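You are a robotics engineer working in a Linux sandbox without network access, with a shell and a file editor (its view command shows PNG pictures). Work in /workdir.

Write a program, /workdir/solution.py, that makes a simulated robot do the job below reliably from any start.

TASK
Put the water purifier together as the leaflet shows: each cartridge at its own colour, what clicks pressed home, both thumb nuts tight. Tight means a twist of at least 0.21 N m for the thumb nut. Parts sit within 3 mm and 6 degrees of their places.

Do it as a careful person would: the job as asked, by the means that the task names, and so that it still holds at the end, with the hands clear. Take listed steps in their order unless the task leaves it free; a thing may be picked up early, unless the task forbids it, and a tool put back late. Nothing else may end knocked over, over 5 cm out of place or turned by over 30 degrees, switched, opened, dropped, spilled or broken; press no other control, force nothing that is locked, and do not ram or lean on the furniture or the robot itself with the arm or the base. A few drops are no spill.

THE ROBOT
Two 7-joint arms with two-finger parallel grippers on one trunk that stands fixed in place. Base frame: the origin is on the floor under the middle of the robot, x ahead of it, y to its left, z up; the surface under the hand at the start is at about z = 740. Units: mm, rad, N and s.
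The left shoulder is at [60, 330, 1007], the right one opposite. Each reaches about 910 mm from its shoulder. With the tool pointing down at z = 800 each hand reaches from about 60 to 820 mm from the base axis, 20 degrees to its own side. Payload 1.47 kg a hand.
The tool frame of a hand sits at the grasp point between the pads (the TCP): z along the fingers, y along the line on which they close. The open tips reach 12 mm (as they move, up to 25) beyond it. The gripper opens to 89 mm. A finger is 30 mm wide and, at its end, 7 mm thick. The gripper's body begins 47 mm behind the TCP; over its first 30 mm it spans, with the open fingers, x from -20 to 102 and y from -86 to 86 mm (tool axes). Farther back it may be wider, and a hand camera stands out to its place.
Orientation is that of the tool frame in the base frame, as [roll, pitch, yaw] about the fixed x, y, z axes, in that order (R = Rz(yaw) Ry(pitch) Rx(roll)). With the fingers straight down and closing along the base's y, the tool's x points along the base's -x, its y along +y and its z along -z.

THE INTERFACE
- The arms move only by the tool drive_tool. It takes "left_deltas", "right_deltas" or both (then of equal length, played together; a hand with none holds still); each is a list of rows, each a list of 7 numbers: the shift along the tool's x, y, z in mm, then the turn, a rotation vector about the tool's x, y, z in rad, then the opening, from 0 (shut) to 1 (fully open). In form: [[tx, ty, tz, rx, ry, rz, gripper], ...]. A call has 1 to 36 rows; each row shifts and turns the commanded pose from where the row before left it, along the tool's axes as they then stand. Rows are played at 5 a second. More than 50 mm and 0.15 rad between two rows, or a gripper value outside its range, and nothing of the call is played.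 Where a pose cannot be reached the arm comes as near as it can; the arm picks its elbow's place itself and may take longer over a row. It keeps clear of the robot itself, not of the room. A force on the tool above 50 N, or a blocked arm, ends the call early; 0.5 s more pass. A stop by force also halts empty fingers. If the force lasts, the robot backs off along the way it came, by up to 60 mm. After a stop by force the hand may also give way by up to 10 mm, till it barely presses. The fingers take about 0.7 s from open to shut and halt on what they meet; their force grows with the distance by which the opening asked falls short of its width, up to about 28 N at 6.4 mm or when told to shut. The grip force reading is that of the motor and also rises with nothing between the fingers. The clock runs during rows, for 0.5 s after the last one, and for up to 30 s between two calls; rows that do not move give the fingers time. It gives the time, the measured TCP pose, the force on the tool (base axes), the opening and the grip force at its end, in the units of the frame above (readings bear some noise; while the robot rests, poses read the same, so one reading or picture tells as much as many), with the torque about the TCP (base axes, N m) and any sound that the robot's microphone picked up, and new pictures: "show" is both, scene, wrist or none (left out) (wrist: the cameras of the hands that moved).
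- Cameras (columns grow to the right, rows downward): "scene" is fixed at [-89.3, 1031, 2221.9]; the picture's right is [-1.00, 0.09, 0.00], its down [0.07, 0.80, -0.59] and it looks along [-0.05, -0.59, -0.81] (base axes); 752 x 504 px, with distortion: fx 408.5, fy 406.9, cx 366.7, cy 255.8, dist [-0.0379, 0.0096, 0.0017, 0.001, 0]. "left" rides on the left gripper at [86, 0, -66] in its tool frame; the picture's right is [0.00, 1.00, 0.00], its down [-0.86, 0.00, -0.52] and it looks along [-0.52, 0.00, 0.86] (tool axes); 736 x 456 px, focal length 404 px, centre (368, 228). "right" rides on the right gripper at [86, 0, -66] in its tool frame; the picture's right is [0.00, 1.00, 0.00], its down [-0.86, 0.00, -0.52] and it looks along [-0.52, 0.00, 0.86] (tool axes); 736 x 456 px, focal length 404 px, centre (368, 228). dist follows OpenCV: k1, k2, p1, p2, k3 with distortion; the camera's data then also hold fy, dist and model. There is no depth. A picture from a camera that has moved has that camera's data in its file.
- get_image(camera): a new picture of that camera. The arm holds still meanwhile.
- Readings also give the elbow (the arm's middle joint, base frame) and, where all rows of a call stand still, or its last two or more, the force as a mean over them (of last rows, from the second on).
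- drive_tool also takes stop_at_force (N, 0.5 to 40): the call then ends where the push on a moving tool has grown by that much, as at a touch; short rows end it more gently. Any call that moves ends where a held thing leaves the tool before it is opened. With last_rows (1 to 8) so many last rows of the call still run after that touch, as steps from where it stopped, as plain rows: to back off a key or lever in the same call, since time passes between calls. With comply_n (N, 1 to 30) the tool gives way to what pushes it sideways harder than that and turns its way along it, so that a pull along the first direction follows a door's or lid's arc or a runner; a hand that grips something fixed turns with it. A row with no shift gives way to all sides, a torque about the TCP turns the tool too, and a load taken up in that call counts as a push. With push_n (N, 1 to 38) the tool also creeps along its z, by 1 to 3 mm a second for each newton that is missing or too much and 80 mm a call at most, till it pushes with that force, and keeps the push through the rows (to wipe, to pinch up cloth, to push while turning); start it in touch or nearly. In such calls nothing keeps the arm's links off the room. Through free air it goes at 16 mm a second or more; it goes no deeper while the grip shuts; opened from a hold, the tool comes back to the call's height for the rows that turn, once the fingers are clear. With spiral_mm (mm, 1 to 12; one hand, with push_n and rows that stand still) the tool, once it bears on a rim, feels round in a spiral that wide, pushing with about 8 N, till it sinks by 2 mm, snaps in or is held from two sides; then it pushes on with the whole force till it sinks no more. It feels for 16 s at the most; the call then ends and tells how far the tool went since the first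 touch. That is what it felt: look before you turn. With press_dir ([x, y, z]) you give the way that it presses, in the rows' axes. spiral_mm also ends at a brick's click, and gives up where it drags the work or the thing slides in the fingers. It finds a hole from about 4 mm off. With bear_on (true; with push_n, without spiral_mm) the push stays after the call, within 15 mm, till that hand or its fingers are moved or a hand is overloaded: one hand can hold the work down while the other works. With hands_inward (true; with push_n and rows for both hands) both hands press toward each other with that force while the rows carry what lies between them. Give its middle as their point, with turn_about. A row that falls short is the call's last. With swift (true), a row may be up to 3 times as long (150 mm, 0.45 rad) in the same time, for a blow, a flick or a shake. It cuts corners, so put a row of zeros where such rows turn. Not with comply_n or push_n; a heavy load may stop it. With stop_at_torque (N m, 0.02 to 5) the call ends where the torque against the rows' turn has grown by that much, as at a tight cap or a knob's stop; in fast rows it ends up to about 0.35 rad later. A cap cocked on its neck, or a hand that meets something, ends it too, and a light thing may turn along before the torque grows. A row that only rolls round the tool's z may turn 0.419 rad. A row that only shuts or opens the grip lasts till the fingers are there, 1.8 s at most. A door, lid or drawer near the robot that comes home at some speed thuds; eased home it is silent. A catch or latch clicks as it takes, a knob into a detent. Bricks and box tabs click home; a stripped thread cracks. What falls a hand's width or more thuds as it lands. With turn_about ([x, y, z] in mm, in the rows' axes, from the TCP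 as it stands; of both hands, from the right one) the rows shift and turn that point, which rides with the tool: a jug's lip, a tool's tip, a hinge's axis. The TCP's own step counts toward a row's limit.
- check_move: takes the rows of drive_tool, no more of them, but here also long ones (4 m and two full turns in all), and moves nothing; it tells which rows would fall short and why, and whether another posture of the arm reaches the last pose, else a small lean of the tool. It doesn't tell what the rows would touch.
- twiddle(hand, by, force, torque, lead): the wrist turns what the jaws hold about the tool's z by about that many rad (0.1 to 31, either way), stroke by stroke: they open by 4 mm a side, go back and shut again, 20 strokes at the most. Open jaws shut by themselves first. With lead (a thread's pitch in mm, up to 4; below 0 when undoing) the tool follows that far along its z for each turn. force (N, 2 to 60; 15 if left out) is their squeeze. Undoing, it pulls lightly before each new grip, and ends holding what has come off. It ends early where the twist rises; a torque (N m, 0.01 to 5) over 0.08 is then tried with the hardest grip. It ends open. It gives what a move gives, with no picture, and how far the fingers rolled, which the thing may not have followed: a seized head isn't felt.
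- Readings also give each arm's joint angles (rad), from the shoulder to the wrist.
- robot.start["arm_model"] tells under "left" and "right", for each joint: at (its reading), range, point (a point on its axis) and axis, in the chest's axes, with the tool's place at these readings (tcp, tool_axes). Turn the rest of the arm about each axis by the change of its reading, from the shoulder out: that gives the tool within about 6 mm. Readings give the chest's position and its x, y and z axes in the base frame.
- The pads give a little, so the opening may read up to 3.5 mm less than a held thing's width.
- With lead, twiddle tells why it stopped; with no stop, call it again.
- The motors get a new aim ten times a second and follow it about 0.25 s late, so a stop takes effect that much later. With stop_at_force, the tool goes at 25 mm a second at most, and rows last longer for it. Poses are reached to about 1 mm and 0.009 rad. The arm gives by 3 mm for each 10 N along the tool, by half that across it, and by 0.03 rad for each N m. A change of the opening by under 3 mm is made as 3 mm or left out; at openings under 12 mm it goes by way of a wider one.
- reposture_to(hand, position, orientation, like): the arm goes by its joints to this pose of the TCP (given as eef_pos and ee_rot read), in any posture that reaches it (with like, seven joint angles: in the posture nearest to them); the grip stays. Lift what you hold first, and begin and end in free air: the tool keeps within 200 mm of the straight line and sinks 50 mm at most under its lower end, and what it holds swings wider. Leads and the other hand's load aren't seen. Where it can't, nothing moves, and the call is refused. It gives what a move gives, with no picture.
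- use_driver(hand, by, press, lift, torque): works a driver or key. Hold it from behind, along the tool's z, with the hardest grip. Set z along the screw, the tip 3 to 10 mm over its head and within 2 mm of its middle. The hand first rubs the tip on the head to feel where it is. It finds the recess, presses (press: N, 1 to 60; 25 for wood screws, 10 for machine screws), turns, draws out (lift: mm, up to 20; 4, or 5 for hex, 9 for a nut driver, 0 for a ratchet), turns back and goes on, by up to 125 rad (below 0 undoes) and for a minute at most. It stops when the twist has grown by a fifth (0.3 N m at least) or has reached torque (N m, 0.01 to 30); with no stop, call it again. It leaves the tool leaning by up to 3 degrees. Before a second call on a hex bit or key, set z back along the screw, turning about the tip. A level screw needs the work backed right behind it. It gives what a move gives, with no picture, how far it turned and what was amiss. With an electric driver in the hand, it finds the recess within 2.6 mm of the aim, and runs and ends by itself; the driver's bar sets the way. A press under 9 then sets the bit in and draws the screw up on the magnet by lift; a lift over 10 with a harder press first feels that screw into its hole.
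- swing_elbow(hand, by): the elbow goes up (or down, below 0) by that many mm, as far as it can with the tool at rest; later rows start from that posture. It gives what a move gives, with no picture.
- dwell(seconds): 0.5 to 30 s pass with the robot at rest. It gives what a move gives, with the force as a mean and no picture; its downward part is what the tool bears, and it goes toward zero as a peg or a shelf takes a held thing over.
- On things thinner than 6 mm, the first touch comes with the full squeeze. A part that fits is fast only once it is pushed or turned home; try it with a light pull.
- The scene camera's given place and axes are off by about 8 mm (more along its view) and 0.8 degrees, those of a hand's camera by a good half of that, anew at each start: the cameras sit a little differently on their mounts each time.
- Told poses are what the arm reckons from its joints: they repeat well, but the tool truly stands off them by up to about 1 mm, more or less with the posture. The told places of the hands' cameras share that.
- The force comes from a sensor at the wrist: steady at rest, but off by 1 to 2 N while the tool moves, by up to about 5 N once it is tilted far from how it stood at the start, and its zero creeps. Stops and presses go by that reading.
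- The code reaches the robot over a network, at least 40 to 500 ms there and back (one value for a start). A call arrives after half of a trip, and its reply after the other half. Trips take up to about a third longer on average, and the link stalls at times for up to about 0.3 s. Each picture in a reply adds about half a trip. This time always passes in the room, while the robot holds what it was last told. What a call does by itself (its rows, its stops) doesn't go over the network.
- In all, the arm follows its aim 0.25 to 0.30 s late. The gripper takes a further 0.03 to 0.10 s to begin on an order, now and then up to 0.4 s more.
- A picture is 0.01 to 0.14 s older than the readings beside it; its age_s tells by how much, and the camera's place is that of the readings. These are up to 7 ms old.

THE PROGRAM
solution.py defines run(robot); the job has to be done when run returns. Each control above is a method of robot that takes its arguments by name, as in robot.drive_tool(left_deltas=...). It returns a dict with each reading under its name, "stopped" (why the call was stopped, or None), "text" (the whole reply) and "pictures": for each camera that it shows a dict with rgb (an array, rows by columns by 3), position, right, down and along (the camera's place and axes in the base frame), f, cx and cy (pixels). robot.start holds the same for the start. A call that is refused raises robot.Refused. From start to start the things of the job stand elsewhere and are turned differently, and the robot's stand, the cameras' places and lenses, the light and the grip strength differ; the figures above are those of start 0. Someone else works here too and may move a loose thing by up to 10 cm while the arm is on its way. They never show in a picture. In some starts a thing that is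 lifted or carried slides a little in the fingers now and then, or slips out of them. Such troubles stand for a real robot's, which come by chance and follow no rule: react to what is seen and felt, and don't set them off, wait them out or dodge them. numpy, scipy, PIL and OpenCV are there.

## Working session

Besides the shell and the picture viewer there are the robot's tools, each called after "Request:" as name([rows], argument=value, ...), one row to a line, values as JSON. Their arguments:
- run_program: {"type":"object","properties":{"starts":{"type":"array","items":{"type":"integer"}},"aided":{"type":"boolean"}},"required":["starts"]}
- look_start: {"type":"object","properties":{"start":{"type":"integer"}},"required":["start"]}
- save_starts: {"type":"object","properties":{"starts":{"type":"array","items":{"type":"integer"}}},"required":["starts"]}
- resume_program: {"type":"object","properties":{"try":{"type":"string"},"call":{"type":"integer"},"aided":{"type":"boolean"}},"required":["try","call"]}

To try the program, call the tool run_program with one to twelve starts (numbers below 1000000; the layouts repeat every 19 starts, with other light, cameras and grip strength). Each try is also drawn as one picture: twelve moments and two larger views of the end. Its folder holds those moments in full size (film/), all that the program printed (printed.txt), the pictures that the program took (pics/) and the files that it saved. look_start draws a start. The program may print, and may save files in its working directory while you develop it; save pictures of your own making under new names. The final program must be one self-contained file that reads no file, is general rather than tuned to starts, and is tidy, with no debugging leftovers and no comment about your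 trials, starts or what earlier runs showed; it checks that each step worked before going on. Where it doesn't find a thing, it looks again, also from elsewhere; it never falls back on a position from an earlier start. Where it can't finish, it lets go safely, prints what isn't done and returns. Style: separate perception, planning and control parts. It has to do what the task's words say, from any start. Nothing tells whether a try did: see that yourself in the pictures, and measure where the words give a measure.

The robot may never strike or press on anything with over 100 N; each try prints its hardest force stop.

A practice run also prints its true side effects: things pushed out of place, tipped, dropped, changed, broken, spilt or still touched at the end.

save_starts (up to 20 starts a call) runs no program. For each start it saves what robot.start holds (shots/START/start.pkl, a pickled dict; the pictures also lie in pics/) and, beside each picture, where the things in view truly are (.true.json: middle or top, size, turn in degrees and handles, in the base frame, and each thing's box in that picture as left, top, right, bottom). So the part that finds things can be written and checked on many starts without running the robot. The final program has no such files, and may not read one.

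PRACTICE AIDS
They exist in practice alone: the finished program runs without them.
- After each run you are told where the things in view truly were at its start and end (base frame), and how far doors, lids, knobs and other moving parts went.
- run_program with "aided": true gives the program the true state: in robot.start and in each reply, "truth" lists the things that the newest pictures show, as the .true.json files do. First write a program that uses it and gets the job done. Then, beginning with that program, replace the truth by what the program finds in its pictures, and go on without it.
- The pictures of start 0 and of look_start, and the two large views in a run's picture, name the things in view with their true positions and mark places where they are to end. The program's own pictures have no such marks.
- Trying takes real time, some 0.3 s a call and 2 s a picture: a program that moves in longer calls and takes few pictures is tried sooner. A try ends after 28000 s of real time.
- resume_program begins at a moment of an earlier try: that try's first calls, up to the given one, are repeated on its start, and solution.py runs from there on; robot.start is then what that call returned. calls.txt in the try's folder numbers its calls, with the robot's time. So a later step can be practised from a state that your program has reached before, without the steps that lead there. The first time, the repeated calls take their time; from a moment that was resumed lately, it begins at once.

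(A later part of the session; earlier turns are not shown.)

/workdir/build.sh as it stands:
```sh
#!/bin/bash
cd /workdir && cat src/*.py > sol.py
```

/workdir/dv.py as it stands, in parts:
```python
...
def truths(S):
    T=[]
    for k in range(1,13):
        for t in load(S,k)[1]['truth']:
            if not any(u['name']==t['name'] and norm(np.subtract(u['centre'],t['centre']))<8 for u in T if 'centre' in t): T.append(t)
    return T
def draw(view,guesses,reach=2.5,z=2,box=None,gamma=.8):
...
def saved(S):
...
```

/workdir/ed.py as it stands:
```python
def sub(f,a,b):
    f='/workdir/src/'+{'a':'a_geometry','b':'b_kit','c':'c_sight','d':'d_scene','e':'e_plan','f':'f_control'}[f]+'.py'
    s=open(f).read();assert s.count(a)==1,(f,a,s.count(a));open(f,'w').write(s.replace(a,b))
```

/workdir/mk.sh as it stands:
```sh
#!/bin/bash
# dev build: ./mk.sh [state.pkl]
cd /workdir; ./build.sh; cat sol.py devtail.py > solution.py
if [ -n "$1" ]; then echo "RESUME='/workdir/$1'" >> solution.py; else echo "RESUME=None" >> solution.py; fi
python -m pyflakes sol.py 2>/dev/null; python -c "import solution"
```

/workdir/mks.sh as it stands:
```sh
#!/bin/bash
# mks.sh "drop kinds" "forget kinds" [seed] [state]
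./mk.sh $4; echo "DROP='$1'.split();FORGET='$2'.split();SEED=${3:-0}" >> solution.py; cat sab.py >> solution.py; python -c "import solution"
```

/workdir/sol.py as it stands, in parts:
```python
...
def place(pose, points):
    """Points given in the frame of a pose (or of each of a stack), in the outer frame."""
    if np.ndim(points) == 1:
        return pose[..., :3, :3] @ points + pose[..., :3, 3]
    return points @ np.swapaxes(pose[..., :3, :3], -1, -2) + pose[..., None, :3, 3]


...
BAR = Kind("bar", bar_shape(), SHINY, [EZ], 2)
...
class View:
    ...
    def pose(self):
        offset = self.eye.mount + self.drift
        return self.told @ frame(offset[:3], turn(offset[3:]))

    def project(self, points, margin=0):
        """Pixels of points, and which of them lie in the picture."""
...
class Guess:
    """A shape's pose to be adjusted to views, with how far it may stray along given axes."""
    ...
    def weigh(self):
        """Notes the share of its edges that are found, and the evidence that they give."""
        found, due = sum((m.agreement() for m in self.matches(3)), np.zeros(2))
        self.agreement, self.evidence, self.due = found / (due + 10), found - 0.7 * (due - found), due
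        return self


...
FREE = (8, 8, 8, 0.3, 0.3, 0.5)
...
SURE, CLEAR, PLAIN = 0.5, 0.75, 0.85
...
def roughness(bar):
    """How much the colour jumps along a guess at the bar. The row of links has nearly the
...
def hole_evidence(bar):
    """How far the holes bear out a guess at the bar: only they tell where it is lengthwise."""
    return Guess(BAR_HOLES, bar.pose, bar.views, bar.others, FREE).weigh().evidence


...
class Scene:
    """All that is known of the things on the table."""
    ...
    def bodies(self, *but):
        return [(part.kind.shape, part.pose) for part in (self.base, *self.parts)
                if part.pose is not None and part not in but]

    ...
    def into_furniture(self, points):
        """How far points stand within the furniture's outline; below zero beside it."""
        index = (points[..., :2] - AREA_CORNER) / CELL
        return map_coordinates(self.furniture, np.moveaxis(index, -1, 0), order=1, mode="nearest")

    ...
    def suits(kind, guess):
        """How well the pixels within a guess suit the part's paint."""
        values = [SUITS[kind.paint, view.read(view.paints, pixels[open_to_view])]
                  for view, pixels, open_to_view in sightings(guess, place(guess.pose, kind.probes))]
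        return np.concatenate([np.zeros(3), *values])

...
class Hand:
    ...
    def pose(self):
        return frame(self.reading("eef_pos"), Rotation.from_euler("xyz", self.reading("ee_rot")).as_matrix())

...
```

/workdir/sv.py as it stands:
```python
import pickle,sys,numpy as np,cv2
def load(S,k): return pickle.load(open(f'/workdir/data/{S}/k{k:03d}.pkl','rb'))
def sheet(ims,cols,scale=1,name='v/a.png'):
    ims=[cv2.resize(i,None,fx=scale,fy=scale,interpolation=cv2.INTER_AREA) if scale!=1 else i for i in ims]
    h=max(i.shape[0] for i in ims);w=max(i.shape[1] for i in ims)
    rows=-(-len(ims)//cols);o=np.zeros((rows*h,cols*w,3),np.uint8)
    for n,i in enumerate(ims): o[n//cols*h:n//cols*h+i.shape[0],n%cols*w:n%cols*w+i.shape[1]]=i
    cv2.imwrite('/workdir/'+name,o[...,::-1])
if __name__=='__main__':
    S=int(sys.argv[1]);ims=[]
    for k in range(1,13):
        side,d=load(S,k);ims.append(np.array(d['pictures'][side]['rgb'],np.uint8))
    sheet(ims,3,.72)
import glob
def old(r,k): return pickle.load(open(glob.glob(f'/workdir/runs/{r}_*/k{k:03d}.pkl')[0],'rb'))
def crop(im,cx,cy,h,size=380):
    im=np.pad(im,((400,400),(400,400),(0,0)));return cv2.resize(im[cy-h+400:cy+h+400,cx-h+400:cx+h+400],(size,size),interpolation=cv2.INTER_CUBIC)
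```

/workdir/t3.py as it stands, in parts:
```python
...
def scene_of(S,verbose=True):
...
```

```bash
cd /workdir && cat sab.py devtail.py dv.py; cat ov.sh lg.sh f.sh tk.py t43.py
```

```text
# ---- practice harness for recoveries (not in the final file)
_DROP=set(DROP);_FORGET=set(FORGET)
def _key(kind): return kind.name.split()[-1]
_swing=Hand.swing
_rng=[None]
def _sw(self,target,posture):
    if _rng[0] is None: _rng[0]=np.random.default_rng(int(abs(_START[0]['left_eef_pos'][0])*10)+SEED)
    if self.part is not None and _key(self.part.kind) in _DROP and gap(self.pose,target)[0]>60:
        _DROP.discard(_key(self.part.kind))
        f=_rng[0].uniform(0.05,0.95)
        q=self.joints+(posture-self.joints)*f
        _swing(self,self.arm.chain(q[None])[0][0],q)
        print('LETGO',self.part.kind.name,round(f,2),self.pose[:3,3])
        self.open(self.width+12);self.play(np.zeros((3,6)));self.shut()
        raise Mishap('test: let go')
    _swing(self,target,posture)
Hand.swing=_sw
_ad0=Job.advance
def _ad2(self,slots):
    _ad0(self,slots)
    for p in self.scene.parts:
        if p.slot is not None and _key(p.kind) in _FORGET and (p.slot.tight or not p.slot.thread):
            _FORGET.discard(_key(p.kind));print('FORGET',p.kind.name);p.lose()
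Job.advance=_ad2


# ---- development logging (not in the final file)
import sys, pickle, time as _time, traceback
np.set_printoptions(precision=2, suppress=True, linewidth=220)
_N=[0]
def _brief(v):
    if isinstance(v,list) and v and isinstance(v[0],list): return f'{len(v)}x{np.round(v[-1],2).tolist()}'
    if isinstance(v,list): return np.round(v,2).tolist()
    return v
class _Spy:
    def __init__(s,r): s.r=r;s.start=r.start;s.Refused=r.Refused
    def __getattr__(s,name):
        def f(**kw):
            _N[0]+=1
            try: d=getattr(s.r,name)(**kw)
            except Exception as e: print(f'  #{_N[0]}',name,'REFUSED',e);raise
            side=kw.get('hand') or ('left' if 'left_deltas' in kw else 'right')
            extra=[l for l in d['text'].split('\n') if not l.startswith(('left_','right_','chest','t:','pictures')) and 'joints allow' not in l]
            print(f'  #{_N[0]} t{d["t"]}',name[:5],{k[:6]:_brief(v) for k,v in kw.items() if k not in('orientation','hand')},'->',d[side+'_eef_pos'],'F',d[side+'_contact_force'],'Tz',d[side+'_wrist_torque'][2],'w',d[side+'_gripper_width'],'q',np.round(d[side+'_joint angles'],2).tolist() if name!='drive_tool' else '',extra,flush=True)
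            if d.get('pictures'):
                d2=dict(d);d2['pictures']={c:dict(p,rgb=cv2.imencode('.png',np.ascontiguousarray(p['rgb'],np.uint8))[1]) for c,p in d['pictures'].items()}
                pickle.dump((side,d2),open('k%03d.pkl'%_N[0],'wb'))
            return d
        return f
def _wrap(cls,name,say):
    f=getattr(cls,name)
    def g(self,*a,**k):
        t=_time.process_time();pre=a[0].pose if a and isinstance(a[0],Part) else None
        r=f(self,*a,**k);say(self,a,r,pre,_time.process_time()-t);return r
    setattr(cls,name,g)
def _lean(t): return round(np.degrees(np.arccos(-t[2,2].clip(-1,1))))
def _track(self,a,g,pre,t):
    ax=a[4] if len(a)>4 else np.eye(3);s=g.strayed()
    print(f'     track {a[0].kind.name} agree {g.agreement:.2f} due {g.due:.0f} shift {s[:3]@ax} turn {np.degrees(s[3:]@ax)} at {g.centre}')
    pickle.dump(dict(kind=a[0].kind.name,anchor=g.anchor,pose=g.pose,mount=a[1].eye.mount,white=a[1].eye.white,slack=a[2],axes=ax,base=self.base.pose,parts=[p.pose for p in self.parts],index=([self.base]+self.parts).index(a[0])),open('g%03d_%s.pkl'%(_N[0],a[0].kind.name[:4]),'wb'))
_wrap(Scene,'track',_track)
_wrap(Scene,'find',lambda s,a,r,pre,t:print(f'     find {a[0].kind.name} {r} '+(f'{a[0].centre} up {a[0].pose[2,:3]} agree {a[0].agreement:.2f}' if r else '')+f' cpu {t:.1f}'))
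_wrap(Planner,'route',lambda s,a,r,pre,t:print(f'     route {None if r is None else [np.round(w[0][:3,3]).tolist() for w in r]} cpu {t:.1f}'))
_wrap(Job,'check',lambda s,a,r,pre,t:print(f'CHECK {a[0].kind.name} clicked {s.rig.clicked} fitted {a[0].slot is not None}'))
_wrap(Job,'tighten',lambda s,a,r,pre,t:print(f'TIGHT {a[0].tight}'))
_shift=Job.shift
def _sh(self,m):
    print(f'MOVE {m.part.kind.name} {m.side} {"goal" if m.slot else "stage"} cost {m.grip.cost:.1f}+{m.pick.cost:.1f}+{m.drop.cost:.1f} lean {_lean(m.pick.tool)} {_lean(m.drop.tool)} from {m.part.centre} to {m.drop.pose[:3,3]}')
    _shift(self,m)
Job.shift=_sh
_drag=Job.drag
def _dr(self,m):
    print(f'DRAG {m.part.kind.name} {m.side} cost {m.cost:.1f} lean {_lean(m.pick.tool)} from {m.part.centre} by {(m.drop.tool-m.pick.tool)[:3,3]}')
    _drag(self,m)
Job.drag=_dr
_adv=Job.advance
def _ad(self,slots):
    sc=self.scene
    pickle.dump(dict(eyes={s:(e.mount,e.white) for s,e in sc.eyes.items()},base=sc.base.pose,board=sc.board,paints=sc.socket_paints,furniture=sc.furniture.astype(np.float32),stands=[(sh is BAR_BLOCKS,p) for sh,p in sc.stands.items()],parts=[(p.pose,p.last_pose) for p in sc.parts],slots=[(sc.parts.index(s.part) if s.part else None,s.tight) for st in self.steps for s in st],hands={s:(h.asked,h.parked) for s,h in self.hands.items()},start={k:v for k,v in _START[0].items() if k!='pictures'}),open('s%03d.pkl'%_N[0],'wb'))
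    _adv(self,slots)
Job.advance=_ad
_START=[None]
def restore(job,path):
    d=pickle.load(open(path,'rb'));sc=job.scene
    for s,(m,w) in d['eyes'].items(): sc.eyes[s].mount,sc.eyes[s].white=m,w
    sc.base.pose,sc.board,sc.socket_paints,sc.furniture=d['base'],d['board'],d['paints'],d['furniture']
    sc.stands={(BAR_BLOCKS if b else SPOUT_HOLDER):p for b,p in d["stands"]};sc.surveyed=True
    for p,(x,l) in zip(sc.parts,d['parts']): p.pose,p.last_pose=x,l
    job.steps=leaflet(sc.socket_paints)
    for s,(i,t) in zip([s for st in job.steps for s in st],d['slots']):
        if i is not None: s.part=sc.parts[i];s.part.slot=s;s.tight=t
    for s,(a,p) in d['hands'].items(): job.hands[s].asked,job.hands[s].parked=a,p
_run=run
def run(robot):
    out=sys.stdout;sys.stdout=open('log.txt','w');spy=_Spy(robot);_START[0]=robot.start
    if RESUME:
        d=pickle.load(open(RESUME,'rb'));_START[0]=d['start'];spy.start=dict(robot.start,arm_model=d['start']['arm_model']);_N[0]=int(RESUME[-7:-4])
        Job.survey=lambda self:restore(self,RESUME)
    try: _run(spy)
    except Exception: traceback.print_exc(file=sys.stdout)
    sys.stdout.close();sys.stdout=out
    L=open('log.txt').read().split('\n')
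    print('\n'.join([l[:70] for l in L if l and not l.startswith((' ','MOVE','CHECK','TIGHT','LETGO','FORGET','Setback: test'))][-5:]),'cpu',round(_time.process_time()))
import time,pickle,glob,sys
from sol import *
from sv import load,old,sheet,crop
np.set_printoptions(precision=2,suppress=True,linewidth=200)
def tool_of(d,side): return frame(d[side+'_eef_pos'],Rotation.from_euler('xyz',d[side+'_ee_rot']).as_matrix())
def view_of(sd,eyes):
    side,d=sd;v=View(d['pictures'][side],eyes[side],tool_of(d,side),d[side+'_gripper_width']);v.truth=d.get('truth');v.side=side;return v
def survey(S):
    eyes={s:Eye() for s in SIDES};return eyes,[view_of(load(S,k),eyes) for k in range(1,13)]
def truths(S):
    T=[]
    for k in range(1,13):
        for t in load(S,k)[1]['truth']:
            if not any(u['name']==t['name'] and norm(np.subtract(u['centre'],t['centre']))<8 for u in T if 'centre' in t): T.append(t)
    return T
def draw(view,guesses,reach=2.5,z=2,box=None,gamma=.8):
    im=(255*(view.image/255.)**gamma).astype(np.uint8);im=cv2.resize(im,None,fx=z,fy=z,interpolation=cv2.INTER_CUBIC);P=[]
    for g in guesses:
        m=Match(view,g.shape,g.pose,g.others,reach,g.lenient);P.append(m.pixels)
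        for p,o,t in zip(m.pixels,m.offsets,m.trust):
            cv2.circle(im,tuple(np.int32(((p+.5)*z-.5)*16)),16,(0,255,0) if abs(o)<1.3 and t>.3 else (255,0,255),-1,cv2.LINE_AA,4)
    if box:
        P=np.vstack(P)
        if not len(P): return np.zeros((box,box,3),np.uint8)
        c=(P.min(0)+P.max(0))/2*z;h=min(int(np.ptp(P,axis=0).max()/2*z+12*z),390)
        return crop(im,int(c[0]),int(c[1]),h,box)
    return im
def calibrated(S):
    eyes,V=survey(S);T,M,Dr=pickle.load(open('/workdir/cal.pkl','rb'))[S]
    for e,m in zip(eyes.values(),M): e.mount=m
    for v,d in zip(V,Dr): v.drift=d
    for s in SIDES:
        P=place(T,box((-30,30),(-60,0,60),[30.5]));c=[]
        for v in V:
            if v.side==s:
                px,ok=v.project(P);c.append(v.read(v.image,px[ok]))
        eyes[s].white=np.median(np.vstack(c),0)
    for v in V: v.paints=classify(v.image,v.eye.white)
    return eyes,V,T
PAL=np.array([(150,90,40),(150,220,150),(255,255,255),(140,140,140),(0,0,0),(120,0,200),(240,220,0),(0,130,0),(0,0,255),(255,0,0),(0,220,220),(255,0,255)],np.uint8)
def saved(S):
    d=pickle.load(open(f'/workdir/sc/{S}.pkl','rb'));sc=Scene()
    for s,(m,w) in d['eyes'].items(): sc.eyes[s].mount,sc.eyes[s].white=m,w
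    V=[view_of(load(S,k),sc.eyes) for k in range(1,13)]
    for v,x in zip(V,d['drift']): v.drift=x
    sc.base.pose,sc.board,sc.socket_paints=d['base'],d['board'],d['paints'];sc.map_furniture(V)
    for p,x in zip(sc.parts,d['parts']): p.pose=x
    return sc,V
#!/bin/bash
# ov.sh RUN_start : overview with call numbers
awk '/^ *#/{n=$1} /^MOVE|^Setb|^CHECK.*fitted False|^TIGHT|^DRAG|^LETGO|^FORGET|^Not done|^The pur|Error|  find /{print n,$0}' runs/$1*/log.txt | sed -e 's/ cpu.*//;s/cartridge/c./;s/\.[0-9][0-9]\( \|\]\)/\1/g' | bash f.sh ${2:-120}
#!/bin/bash
# lg.sh RUN from to
awk -v a=$2 -v b=$3 '{ if ($1 ~ /^#/) n=substr($1,2)+0; if (n>=a && n<=b) print }' runs/$1*/log.txt | sed -e "s/'//g" -e 's/left_d/L/;s/right_/R/' -e 's/stopped (\(left\|right\) hand): //' -e 's/; the commanded pose is now the measured one//' -e 's/the force on the tool changed by as much as was asked/FORCE/' -e 's/ q  \[\]//;s/ \[\]$//' -e 's/\.0\b//g' -e 's/, /,/g' | cut -c1-${4:-210}
sed -e "s/'//g" -e 's/left_d/L/;s/right_/R/' -e 's/stopped (\(left\|right\) hand): //' -e 's/; the commanded pose.*\(heard[^]]*\)/ \1/' -e 's/; the commanded pose.*//' -e 's/the force on the tool changed by as much as was asked/FORCE/' -e 's/ q  \[\]//;s/ \[\]$//' -e 's/\.0\b//g' -e 's/, /,/g' -e 's/ (\(left\|right\) hand)//' | sed -e "s/array//g" -e "s/  */ /g" | cut -c1-${1:-200}
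from dv import *
import os
import functools
@functools.lru_cache(None)
def _mt(run,side):
    e=Eye()
    for f in sorted(glob.glob(f'/workdir/runs/{run}*/k*.pkl'))[:40]:
        s,d=pickle.load(open(f,'rb'))
        if s==side:
            p=d['pictures'][s];e.steady(frame(p['position'],Rotation.from_matrix(np.stack([p['right'],p['down'],p['along']],1)).as_matrix()),tool_of(d,s))
    return e.tools
def meantools(run,side): return list(_mt(run,side))
def runview(run,n,g=None):
    side,d=pickle.load(open(glob.glob(f'/workdir/runs/{run}*/k{n:03d}.pkl')[0],'rb'))
    for p in d['pictures'].values(): p['rgb']=cv2.imdecode(p['rgb'],1)
    e=Eye();e.tools=list(g['tools']) if g and 'tools' in g else meantools(run,side)
    if g: e.mount,e.white=g['mount'],g['white']
    return view_of((side,d),{side:e})
def tracks(run,n=None):
    for f in sorted(glob.glob(f'/workdir/runs/{run}*/g{"%03d"%n if n else "???"}_*.pkl')):
        g=pickle.load(open(f,'rb'));k=int(os.path.basename(f)[1:4]);sc=Scene();sc.base.pose=g['base']
        for p,x in zip(sc.parts,g['parts']): p.pose=x
        part=([sc.base]+sc.parts)[g['index']];part.pose=g['anchor']
        yield k,g,sc,part
if __name__=='__main__':
    run=sys.argv[1];ims=[];pal='p' in sys.argv;z=float(os.environ.get('Z',1))
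    for n in [int(a) for a in sys.argv[2:] if a.isdigit()]:
        G=[];v=None
        for k,g,sc,part in tracks(run,n):
            v=runview(run,n,g);G.append(Guess(part.kind.shape,g['pose'],[v],sc.bodies(part),FREE))
        v=v or runview(run,n)
        im=draw(v,G,z=2,reach=3);im=cv2.resize(im,None,fx=z/2,fy=z/2,interpolation=cv2.INTER_AREA);cv2.putText(im,str(n),(5,20),0,.7,(255,255,0),2);ims.append(im)
        if pal: ims.append(cv2.resize(PAL[v.paints],im.shape[1::-1]))
    sheet(ims,2 if z>.75 else 3)
from tk import *
from st import state
# t43.py RUN state part_index near(0/1) n n n : audit + find
np.set_printoptions(precision=2,suppress=True)
run=sys.argv[1]
for seed in range(3):
    sc,pl,steps=state(run,int(sys.argv[2]));part=sc.parts[int(sys.argv[3])];kind=part.kind;sc.chance=np.random.default_rng(seed)
    d=pickle.load(open(glob.glob(f'runs/{run}*/s{int(sys.argv[2]):03d}.pkl')[0],'rb'));lp=d['parts'][int(sys.argv[3])][1];part.pose=None;part.last_pose=lp
    V=[]
    for n in sys.argv[5:]:
        side=pickle.load(open(glob.glob(f'/workdir/runs/{run}*/k{int(n):03d}.pkl')[0],'rb'))[0]
        V.append(runview(run,int(n),dict(mount=sc.eyes[side].mount,white=sc.eyes[side].white)))
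    near=np.array([*place(lp,kind.shape.centre)[:2],760]) if sys.argv[4]=='1' else None
    before=[p.pose for p in sc.parts];t=time.time();sc.audit(V,part)
    ch=[(p.kind.name,None if p.pose is None else p.centre.round()) for p,b in zip(sc.parts,before) if p.pose is not b]
    slots=[s for st in steps for s in st if s.kind is part.kind and s.part is None]
    r=sc.find(part,V,near,220,SURE,[sc.base.pose@shifted(s.home,s.thread*EZ) for s in slots])
    print(ch,r and (part.centre.round(),part.pose[2,:3],round(float(part.agreement),2)),round(time.time()-t,1))
```

```bash
cd /workdir && export OMP_NUM_THREADS=1 && cat > t46.py <<'EOF'
from t3 import *
import sol
S=int(sys.argv[1])
of=Scene.find
def f(self,part,views,*a,**k):
    r=of(self,part,views,*a,**k)
    if part.kind is BAR: print('FIND',r,k,part.pose is not None and (part.centre,part.agreement))
    return r
Scene.find=f
oc=Scene._credible
def c(self,part,g,lone,least):
    r=oc(self,part,g,lone,least)
    if part.kind is BAR: print('  cred',r,g.centre,g.pose[2,:3],round(g.agreement,2),round(g.evidence),len(g.views),'rough',round(roughness(g),3),'holes',round(hole_evidence(g)),'suits',round(self.suits(BAR,g).mean(),2))
    return r
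Scene._credible=c
sc,V=scene_of(S)
print([ (t['name'],t['centre']) for t in truths(S) if 'bar' in t['name']])
p=[p for p in sc.parts if p.kind is BAR][0]
print(p.centre,p.pose[:3,1])
g=Guess(BAR.shape,p.pose,p.views,sc.bodies(p),FREE)
sheet([cv2.resize(draw(v,[g],reach=3),None,fx=.33,fy=.33,interpolation=cv2.INTER_AREA) for v in p.views[:6]],3)
EOF
python t46.py 29
```

```text
  cred False [ 669.07 -153.46  757.69] [0.47 0.01 0.88] 0.63 920 7 rough 0.195 holes -43 suits 0.64
  cred True [843.6  -14.84 743.26] [-0.  0.  1.] 0.76 1835 5 rough 0.073 holes 262 suits 0.92
FIND True {'least': 0.7} (array([843.6 , -14.84, 743.26]), np.float64(0.7623096783717003))
29 True [9.35 0.6 ] 
   bar err [ 88.6  -29.84 -20.74] tilt 0/0 agree 0.76 t 13.7
[('clamp bar', [755.0, 15.0, 764.0])]
[843.6  -14.84 743.26] [-0.  1.  0.]
```

View /workdir/v/a.png

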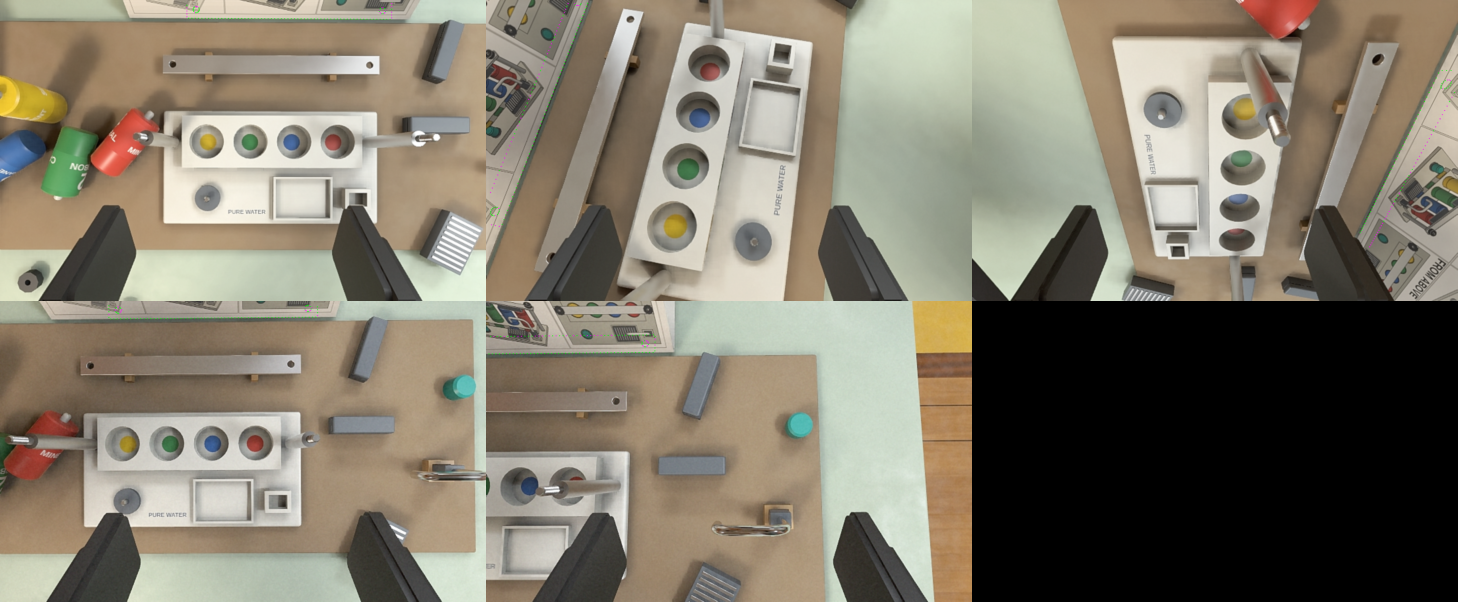

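```bash
cd /workdir && export OMP_NUM_THREADS=1 && cat > t47.py <<'EOF'
from dv import *
for S in range(19,38):
    sc,V=saved(S)
    p=[p for p in sc.parts if p.kind is BAR][0]
    g=Guess(BAR.shape,p.pose,[v for v in V if v.project(place(p.pose,BAR.probes))[1].mean()>.3],sc.bodies(p),FREE).weigh()
    ins=[ (q.kind.name,round(float(sc.into_furniture(place(q.pose,q.kind.probes)).mean()))) for q in sc.parts if q.pose is not None]
    print(S,p.centre,round(g.agreement,2),round(g.evidence),round(hole_evidence(g)),'furn',round(float(sc.into_furniture(place(p.pose,BAR.probes)).mean())),max(ins,key=lambda x:x[1]), 'leaflet',sc.into_furniture(np.array([[sc.board[0,3]+x,sc.board[1,3],740] for x in (180,200,220,260)])).round())
EOF
python t47.py
```

```text
19 [754.6  -86.21 763.7 ] 1.0 6040 1163 furn -72 ('knob', -23) leaflet [10. 30. 50. 90.]
20 [755.01 -34.71 764.04] 1.0 5833 1082 furn -73 ('blue cartridge', -57) leaflet [11. 31. 51. 91.]
21 [754.96 -85.89 763.6 ] 1.0 6124 1176 furn -73 ('knob', -13) leaflet [11. 31. 51. 91.]
22 [754.84 -35.3  763.95] 1.0 6218 1167 furn -73 ('yellow cartridge', -35) leaflet [11. 31. 51. 91.]
23 [804.17 -36.25 763.16] 1.0 6064 1134 furn -72 ('link', -64) leaflet [13. 33. 53. 93.]
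24 [754.98 -85.33 763.78] 1.0 6002 1064 furn -73 ('thumb nut', -28) leaflet [10. 30. 50. 90.]
25 [755.1   64.36 764.  ] 0.97 5889 1181 furn -73 ('bar', -73) leaflet [11. 31. 51. 91.]
26 [755.18 -85.17 764.31] 1.0 5953 1185 furn -73 ('blue cartridge', -21) leaflet [11. 31. 51. 91.]
27 [804.67  15.2  763.83] 1.0 5973 1144 furn -71 ('thumb nut', -26) leaflet [13. 33. 53. 93.]
28 [754.56  14.01 763.21] 1.0 5969 1140 furn -72 ('link', -64) leaflet [10. 30. 50. 90.]
29 [843.6  -14.84 743.26] 0.77 2922 368 furn 20 ('bar', 20) leaflet [10. 30. 50. 90.]
30 [754.63 -35.7  763.99] 1.0 5780 1077 furn -72 ('bar', -72) leaflet [10. 30. 50. 90.]
31 [754.58  14.63 763.16] 0.99 6018 1217 furn -73 ('bar', -73) leaflet [10. 30. 50. 90.]
32 [755.19 114.24 763.9 ] 0.98 5717 1061 furn -89 ('yellow cartridge', -39) leaflet [-9. 15. 35. 75.]
33 [805.4   14.84 764.04] 1.0 6135 1108 furn -71 ('thumb nut', -24) leaflet [14. 34. 54. 94.]
34 [804.68 114.71 763.7 ] 1.0 5868 1042 furn -83 ('link', -59) leaflet [-2. 21. 41. 81.]
35 [754.97  14.66 763.87] 0.99 5981 1125 furn -77 ('knob', -57) leaflet [ 7. 27. 47. 87.]
36 [754.84 -85.92 763.74] 1.0 5981 1120 furn -73 ('link', -56) leaflet [10. 30. 50. 90.]
37 [754.44  14.24 763.02] 0.99 6103 1175 furn -82 ('thumb nut', -60) leaflet [-0. 22. 42. 82.]
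```

```bash
cd /workdir && export OMP_NUM_THREADS=1 && python - <<'EOF'
from ed import sub
sub('d',"""                if guess.agreement > CLEAR and not lone:
                    break""","""                if guess.agreement > (PLAIN if part.kind is BAR else CLEAR) and not lone:
                    break""")
sub('d',"""        if lone and not flat:
            return False
""","""        if (lone and not flat) or self.on_furniture(kind, guess.pose):
            return False
""")
sub('d',"""            if value > 0.15 and self.into_furniture(place(pose, kind.probes)).mean() < 0:""","""            if value > 0.15 and not self.on_furniture(kind, pose):""")
sub('d',"""    # ---- Close looks at things whose place is roughly known
""","""    def on_furniture(self, kind, pose):
        return self.into_furniture(place(pose, kind.probes)).mean() > 0

    # ---- Close looks at things whose place is roughly known
""")
EOF
./build.sh && python t46.py 29 && ./mks.sh "cartridge link bar nut knob grid spout" "" 0
```

```text
  cred False [ 669.07 -153.46  757.69] [0.47 0.01 0.88] 0.63 920 7 rough 0.195 holes -43 suits 0.64
  cred False [843.6  -14.84 743.26] [-0.  0.  1.] 0.76 1835 5 rough 0.073 holes 262 suits 0.92
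  cred False [ 593.86 -311.05  805.94] [-0. -0.  1.] 0.57 878 5 rough 0.288 holes 235 suits 0.29
  cred True [754.67  14.65 764.11] [-0.  0.  1.] 1.0 5949 8 rough 0.033 holes 1067 suits 0.75
FIND True {'least': 0.7} (array([754.67,  14.65, 764.11]), np.float64(0.9962324645425272))
29 True [9.35 0.6 ]  t 15.9
[('clamp bar', [755.0, 15.0, 764.0])]
[754.67  14.65 764.11] [-0. -1.  0.]
```

Request:
run_program(starts=[43,47,53,57])

```text
start 43: the program ran to its end; ended at 1366 s after 705 calls; force stops 0; side effects: none; picture: runs/036_start43/film.png
truly, at the start (base frame, mm): clamp bar middle [755.0, -85.0, 764.0], turned -90.0 degrees; drip grid middle [501.0, -379.0, 759.0], turned -131.0 degrees; sediment cartridge middle [695.0, 235.0, 799.0], turned -90.0 degrees; carbon cartridge middle [602.0, 134.0, 772.0], turned -14.0 degrees; membrane cartridge middle [587.0, 266.0, 772.0], turned -15.0 degrees; mineral cartridge middle [691.0, 174.0, 772.0], turned 49.0 degrees; link piece middle [736.0, -357.0, 759.0], turned -15.0 degrees; link piece middle [772.0, -421.0, 759.0], turned -177.0 degrees; thumb nut middle [442.0, 191.0, 747.0], turned 25.0 degrees; thumb nut middle [525.0, 301.0, 756.0], turned 75.0 degrees; spout middle [605.0, -400.0, 800.0], turned -90.0 degrees; flow knob middle [649.0, -404.0, 760.0], turned -149.0 degrees; purifier base middle [608.0, -85.0, 823.0], turned -90.0 degrees; brown purifier board middle [655.0, -85.0, 751.0], turned -90.0 degrees; blue shorts middle [620.0, 441.0, 777.0], its own corners (two of the hem, then the upper outer ends) [[609.0, 396.0, 745.0], [739.0, 405.0, 745.0], [738.0, 509.0, 750.0], [589.0, 535.0, 746.0]], the middle of its top edge [695.0, 462.0, 745.0], 18% lying open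; washing basket middle [640.0, 448.0, 780.0], turned 0.0 degrees
truly, at the end (base frame, mm): clamp bar middle [646.0, -86.0, 874.0], turned -90.0 degrees; sediment cartridge middle [646.0, 5.0, 812.0], turned -149.0 degrees; carbon cartridge middle [645.0, -55.0, 812.0], turned 154.0 degrees; membrane cartridge middle [645.0, -115.0, 812.0], turned 42.0 degrees; mineral cartridge middle [645.0, -175.0, 811.0], turned -128.0 degrees; link piece middle [645.0, -145.0, 861.0], turned -90.0 degrees; link piece middle [646.0, -25.0, 861.0], turned -90.0 degrees; thumb nut middle [442.0, 191.0, 747.0], turned 25.0 degrees; thumb nut middle [641.0, 129.0, 756.0], turned 66.0 degrees; spout middle [605.0, -399.0, 800.0], turned -90.0 degrees
truly, parts that move: rice bin lever slides from 0 (shut) to 40 (open) mm: -0 at the start, -0 to -0 on the way, -0 at the end; hall end sliding door slides from 660 (shut) to 0 (open) mm: 0 at the start, 0 to 0 on the way, 0 at the end
Setback: the fingers did not close on the bar
DRAG bar right cost 2.6 lean 25 from [ 808.13 -327.18  752.32] by [-42
Setback: stopped (right hand): the held thing left the tool; the comma
Setback: the bar is not in the hand as it should be
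Not done: fit the thumb nut, fit the thumb nut, fit the knob, fit the  cpu 135

start 47: the program ran to its end; ended at 928 s after 446 calls; force stops 0; side effects: none; picture: runs/036_start47/film.png
truly, at the start (base frame, mm): clamp bar middle [755.0, 15.0, 764.0], turned -90.0 degrees; drip grid middle [493.0, -313.0, 759.0], turned 20.0 degrees; sediment cartridge middle [695.0, 335.0, 799.0], turned -90.0 degrees; carbon cartridge middle [605.0, 250.0, 799.0], turned -90.0 degrees; membrane cartridge middle [593.0, 366.0, 772.0], turned -5.0 degrees; mineral cartridge middle [695.0, 250.0, 799.0], turned -90.0 degrees; link piece middle [766.0, -226.0, 759.0], turned -179.0 degrees; link piece middle [760.0, -402.0, 757.0], turned -17.0 degrees; thumb nut middle [548.0, 220.0, 756.0], turned -162.0 degrees; thumb nut middle [402.0, 355.0, 747.0], turned 27.0 degrees; spout middle [605.0, -300.0, 800.0], turned -90.0 degrees; flow knob middle [760.0, -318.0, 760.0], turned -127.0 degrees; purifier base middle [609.0, 15.0, 823.0], turned -90.0 degrees; brown purifier board middle [655.0, 15.0, 751.0], turned -90.0 degrees
truly, at the end (base frame, mm): clamp bar middle [709.0, 9.0, 752.0], turned -92.0 degrees; sediment cartridge middle [646.0, 105.0, 812.0], turned 54.0 degrees; carbon cartridge middle [646.0, 45.0, 811.0], turned -18.0 degrees; membrane cartridge middle [646.0, -15.0, 812.0], turned -4.0 degrees; mineral cartridge middle [646.0, -76.0, 812.0], turned -22.0 degrees; link piece middle [646.0, -45.0, 861.0], turned 90.0 degrees; link piece middle [646.0, 75.0, 861.0], turned -90.0 degrees; thumb nut middle [547.0, 219.0, 756.0], turned -166.0 degrees; thumb nut middle [402.0, 355.0, 747.0], turned 27.0 degrees; spout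 middle [605.0, -299.0, 800.0], turned -90.0 degrees; flow knob middle [760.0, -318.0, 760.0], turned -127.0 degrees
truly, parts that move: rice bin lever slides from 0 (shut) to 40 (open) mm: -0 at the start, -0 to -0 on the way, -0 at the end; hall end sliding door slides from 660 (shut) to 0 (open) mm: 0 at the start, 0 to 0 on the way, 0 at the end
Setback: no way to take the bar
Setback: no way to take the bar
Setback: no way to take the bar
Setback: no way to take the bar
Not done: fit the bar, fit the thumb nut, fit the thumb nut, fit the k cpu 118

start 53: the program ran to its end; ended at 1896 s after 815 calls; force stops 0; side effects: none; picture: runs/036_start53/film.png
truly, at the start (base frame, mm): clamp bar middle [805.0, 115.0, 764.0], turned -90.0 degrees; drip grid middle [499.0, -90.0, 755.0], turned 170.0 degrees; sediment cartridge middle [709.0, 445.0, 772.0], turned 72.0 degrees; carbon cartridge middle [650.0, 347.0, 772.0], turned 23.0 degrees; membrane cartridge middle [592.0, 484.0, 772.0], turned -97.0 degrees; mineral cartridge middle [745.0, 350.0, 799.0], turned -90.0 degrees; link piece middle [737.0, -182.0, 759.0], turned -118.0 degrees; link piece middle [859.0, -191.0, 759.0], turned -52.0 degrees; thumb nut middle [547.0, 360.0, 756.0], turned -10.0 degrees; thumb nut middle [492.0, 396.0, 747.0], turned 114.0 degrees; spout middle [655.0, -200.0, 801.0], turned -90.0 degrees; flow knob middle [738.0, -281.0, 760.0], turned 101.0 degrees; blue shorts middle [669.0, 642.0, 777.0], its own corners (two of the hem, then the upper outer ends) [[659.0, 596.0, 745.0], [789.0, 605.0, 745.0], [787.0, 710.0, 750.0], [639.0, 735.0, 746.0]], the middle of its top edge [745.0, 662.0, 745.0], 18% lying open; washing basket middle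 [690.0, 648.0, 780.0], turned 0.0 degrees
truly, at the end (base frame, mm): clamp bar middle [874.0, 337.0, 752.0], turned -99.0 degrees; sediment cartridge middle [696.0, 205.0, 812.0], turned 10.0 degrees; carbon cartridge middle [696.0, 145.0, 811.0], turned -108.0 degrees; membrane cartridge middle [696.0, 85.0, 812.0], turned -43.0 degrees; mineral cartridge middle [696.0, 25.0, 812.0], turned -76.0 degrees; link piece middle [695.0, 55.0, 861.0], turned -90.0 degrees; link piece middle [696.0, 175.0, 861.0], turned 90.0 degrees; thumb nut middle [547.0, 360.0, 756.0], turned -10.0 degrees; thumb nut middle [492.0, 396.0, 747.0], turned 114.0 degrees; spout middle [655.0, -198.0, 800.0], turned -90.0 degrees; flow knob middle [738.0, -281.0, 760.0], turned 101.0 degrees
truly, parts that move: hall end sliding door slides from 660 (shut) to 0 (open) mm: 0 at the start, 0 to 0 on the way, 0 at the end
Setback: the fingers did not close on the bar
DRAG bar left cost 25.8 lean 25 from [875.9  332.66 752.58] by [-55.43
Setback: the fingers did not close on the bar
Setback: the fingers did not close on the bar
Not done: fit the bar, fit the thumb nut, fit the thumb nut, fit the k cpu 426

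start 57: the program ran to its end; ended at 1605 s after 690 calls; force stops 0; side effects: none; picture: runs/036_start57/film.png
truly, at the start (base frame, mm): clamp bar middle [755.0, -85.0, 764.0], turned -90.0 degrees; drip grid middle [452.0, -231.0, 756.0], turned 46.0 degrees; sediment cartridge middle [695.0, 235.0, 799.0], turned -90.0 degrees; carbon cartridge middle [604.0, 193.0, 772.0], turned 149.0 degrees; membrane cartridge middle [579.0, 293.0, 772.0], turned 129.0 degrees; mineral cartridge middle [681.0, 161.0, 772.0], turned 18.0 degrees; link piece middle [730.0, -325.0, 759.0], turned -90.0 degrees; link piece middle [738.0, -448.0, 759.0], turned -69.0 degrees; thumb nut middle [529.0, 214.0, 756.0], turned 177.0 degrees; thumb nut middle [505.0, 275.0, 756.0], turned -150.0 degrees; spout middle [605.0, -400.0, 801.0], turned -90.0 degrees; flow knob middle [808.0, -354.0, 760.0], turned -62.0 degrees; blue shorts middle [620.0, 441.0, 777.0], its own corners (two of the hem, then the upper outer ends) [[609.0, 396.0, 745.0], [739.0, 405.0, 745.0], [738.0, 509.0, 750.0], [589.0, 535.0, 746.0]], the middle of its top edge [695.0, 462.0, 745.0], 18% lying open; purifier base middle [608.0, -85.0, 823.0], turned -90.0 degrees; washing basket middle [640.0, 448.0, 780.0], turned 0.0 degrees; brown purifier board middle [655.0, -85.0, 751.0], turned -90.0 degrees
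truly, at the end (base frame, mm): clamp bar middle [709.0, -81.0, 752.0], turned -90.0 degrees; drip grid middle [451.0, -231.0, 756.0], turned 46.0 degrees; sediment cartridge middle [646.0, 5.0, 811.0], turned -113.0 degrees; carbon cartridge middle [646.0, -55.0, 811.0], turned 161.0 degrees; membrane cartridge middle [646.0, -115.0, 812.0], turned -177.0 degrees; mineral cartridge middle [646.0, -175.0, 811.0], turned -134.0 degrees; link piece middle [646.0, -145.0, 861.0], turned -90.0 degrees; link piece middle [646.0, -25.0, 861.0], turned 90.0 degrees; thumb nut middle [529.0, 214.0, 756.0], turned 177.0 degrees; thumb nut middle [505.0, 275.0, 756.0], turned -150.0 degrees; spout middle [605.0, -399.0, 800.0], turned -90.0 degrees; flow knob middle [808.0, -354.0, 760.0], turned -62.0 degrees
truly, parts that move: rice bin lever slides from 0 (shut) to 40 (open) mm: -0 at the start, -0 to -0 on the way, -0 at the end; hall end sliding door slides from 660 (shut) to 0 (open) mm: 0 at the start, 0 to 0 on the way, 0 at the end
Setback: no way to take the bar
Setback: no way to take the bar
Setback: no way to take the bar
Setback: no way to take the bar
Not done: fit the bar, fit the thumb nut, fit the thumb nut, fit the k cpu 428
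```

```bash
cd /workdir && for s in 47 57; do echo == $s; ./ov.sh 036_start$s 150 | awk '/MOVE bar/{p=1} p' | head -40; done
```

```text
== 47
#334 MOVE bar left goal cost 0+0.5+1.1 lean 32 32 from [745 21 764.5 ] to [646 13 870.8 ]
#346 LETGO bar 0 [655.5 14.9 973.3]
#349 Setback: test: let go
#357 find bar True [712 7 750] up [-0 -0 1. ] agree 0.83
#357 Setback: no way to take the bar
#362 find bar True [712 8 751] up [-0. -0. 1.] agree 0.99
#362 MOVE bar right stage cost 7.2+7.8+7 lean 61 59 from [712 8 751] to [380. -40. 739.1]
#369 Setback: the fingers did not close on the bar
#377 find bar True [708 8 751] up [-0. -0. 1.] agree 0.99
#377 Setback: no way to take the bar
#381 find bar True [708 8 751] up [-0. -0. 1.] agree 0.99
#381 Setback: no way to take the bar
#385 find bar True [708 8.6 751] up [-0. -0. 1.] agree 0.99
#385 Setback: no way to take the bar
#389 find bar True [708 8 751] up [-0. -0. 1.] agree 0.99
#389 Setback: no way to take the bar
#393 find bar True [708 8 751] up [-0. -0. 1.] agree 0.99
#393 Setback: no way to take the bar
#397 find bar True [708 8 751] up [-0. -0. 1.] agree 0.99
#397 Setback: no way to take the bar
#401 find bar True [708 8 751] up [-0. -0. 1.] agree 0.99
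#401 Setback: no way to take the bar
#405 find bar True [708 8 751] up [-0. -0. 1.] agree 0.99
#405 Setback: no way to take the bar
#409 find bar True [708 8 751] up [-0. -0. 1.] agree 0.99
#409 Setback: no way to take the bar
#413 find bar True [708 8 751] up [-0. -0. 1.] agree 0.99
#413 Setback: no way to take the bar
#417 find bar True [708 8 751] up [-0. -0. 1.] agree 0.99
#417 Setback: no way to take the bar
#421 find bar True [708 8.8 751] up [-0. -0. 1.] agree 0.99
#421 Setback: no way to take the bar
#425 find bar True [708 8 751] up [-0. -0. 1.] agree 0.99
#425 Setback: no way to take the bar
#429 find bar True [708 8 751] up [-0. -0. 1.] agree 0.99
#429 Setback: no way to take the bar
#433 find bar True [708 8 751] up [-0. -0. 1.] agree 0.99
#433 Setback: no way to take the bar
#437 find bar True [708 8 751] up [-0. -0. 1.] agree 0.99
#437 Setback: no way to take the bar
== 57
#242 MOVE bar right goal cost 0+1.6+0.4 lean 20 20 from [754 -85 764.2 ] to [646 -85 871]
#253 LETGO bar 0 [685.8 -82.1 949. ]
#256 Setback: test: let go
#262 find bar True [713 -81 752] up [ 0. -0. 1.] agree 0.99
#262 MOVE bar right goal cost 8.5+5.7+3 lean 47 46 from [713 -81 752] to [646 -85 871]
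#268 Setback: the fingers did not close on the bar
#277 find bar True [711 -81 752] up [-0. -0. 1.] agree 0.98
#277 DRAG bar right cost 12.2 lean 0 from [711 -81 752] by [ 22 -55 0. ]
#281 find bar False 
#287 find bar True [711 -81 752] up [-0. -0. 1.] agree 0.98
#287 DRAG bar right cost 12.2 lean 0 from [711 -81 752] by [ 22 -55 0. ]
#291 find bar False 
#297 find bar True [711 -81 752] up [-0. -0. 1.] agree 0.99
#297 DRAG bar right cost 12.4 lean 0 from [711 -81 752] by [ 22 -55 0. ]
#301 find bar False 
#307 find bar True [711 -81.3 752] up [-0. -0. 1.] agree 0.98
#307 DRAG bar right cost 12.2 lean 0 from [711 -81.3 752] by [ 22 -55 0. ]
#311 find bar False 
#317 find bar True [711 -81 752] up [-0. -0. 1.] agree 0.99
#317 DRAG bar right cost 12.1 lean 0 from [711 -81 752] by [ 22 -55 0. ]
#321 find bar False 
#327 find bar True [711 -81.3 752] up [-0. -0. 1.] agree 0.99
#327 DRAG bar right cost 12.2 lean 0 from [711 -81.3 752] by [ 22 -55 0. ]
#331 find bar False 
#337 find bar True [711.7 -81 752] up [-0. -0. 1.] agree 0.99
#337 DRAG bar right cost 12.3 lean 0 from [711.7 -81 752] by [ 22 -55 0. ]
#341 find bar False 
#347 find bar True [711 -81 752] up [-0. -0. 1.] agree 0.97
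#347 DRAG bar right cost 12.1 lean 0 from [711 -81 752] by [ 22 -55 0. ]
#351 find bar False 
#357 find bar True [711 -81 752] up [-0. -0. 1.] agree 0.99
#357 DRAG bar right cost 12.3 lean 0 from [711 -81 752] by [ 22 -55 0. ]
#361 find bar False 
#367 find bar True [711 -81 752] up [-0. -0. 1.] agree 0.98
#367 DRAG bar right cost 12.1 lean 0 from [711 -81 752] by [ 22 -55 0. ]
#371 find bar False 
#377 find bar True [711 -81 752] up [-0. -0. 1.] agree 0.99
#377 DRAG bar right cost 12.1 lean 0 from [711 -81 752] by [ 22 -55 0. ]
#381 find bar False 
#387 find bar True [711 -81 752] up [-0. -0. 1.] agree 0.99
```

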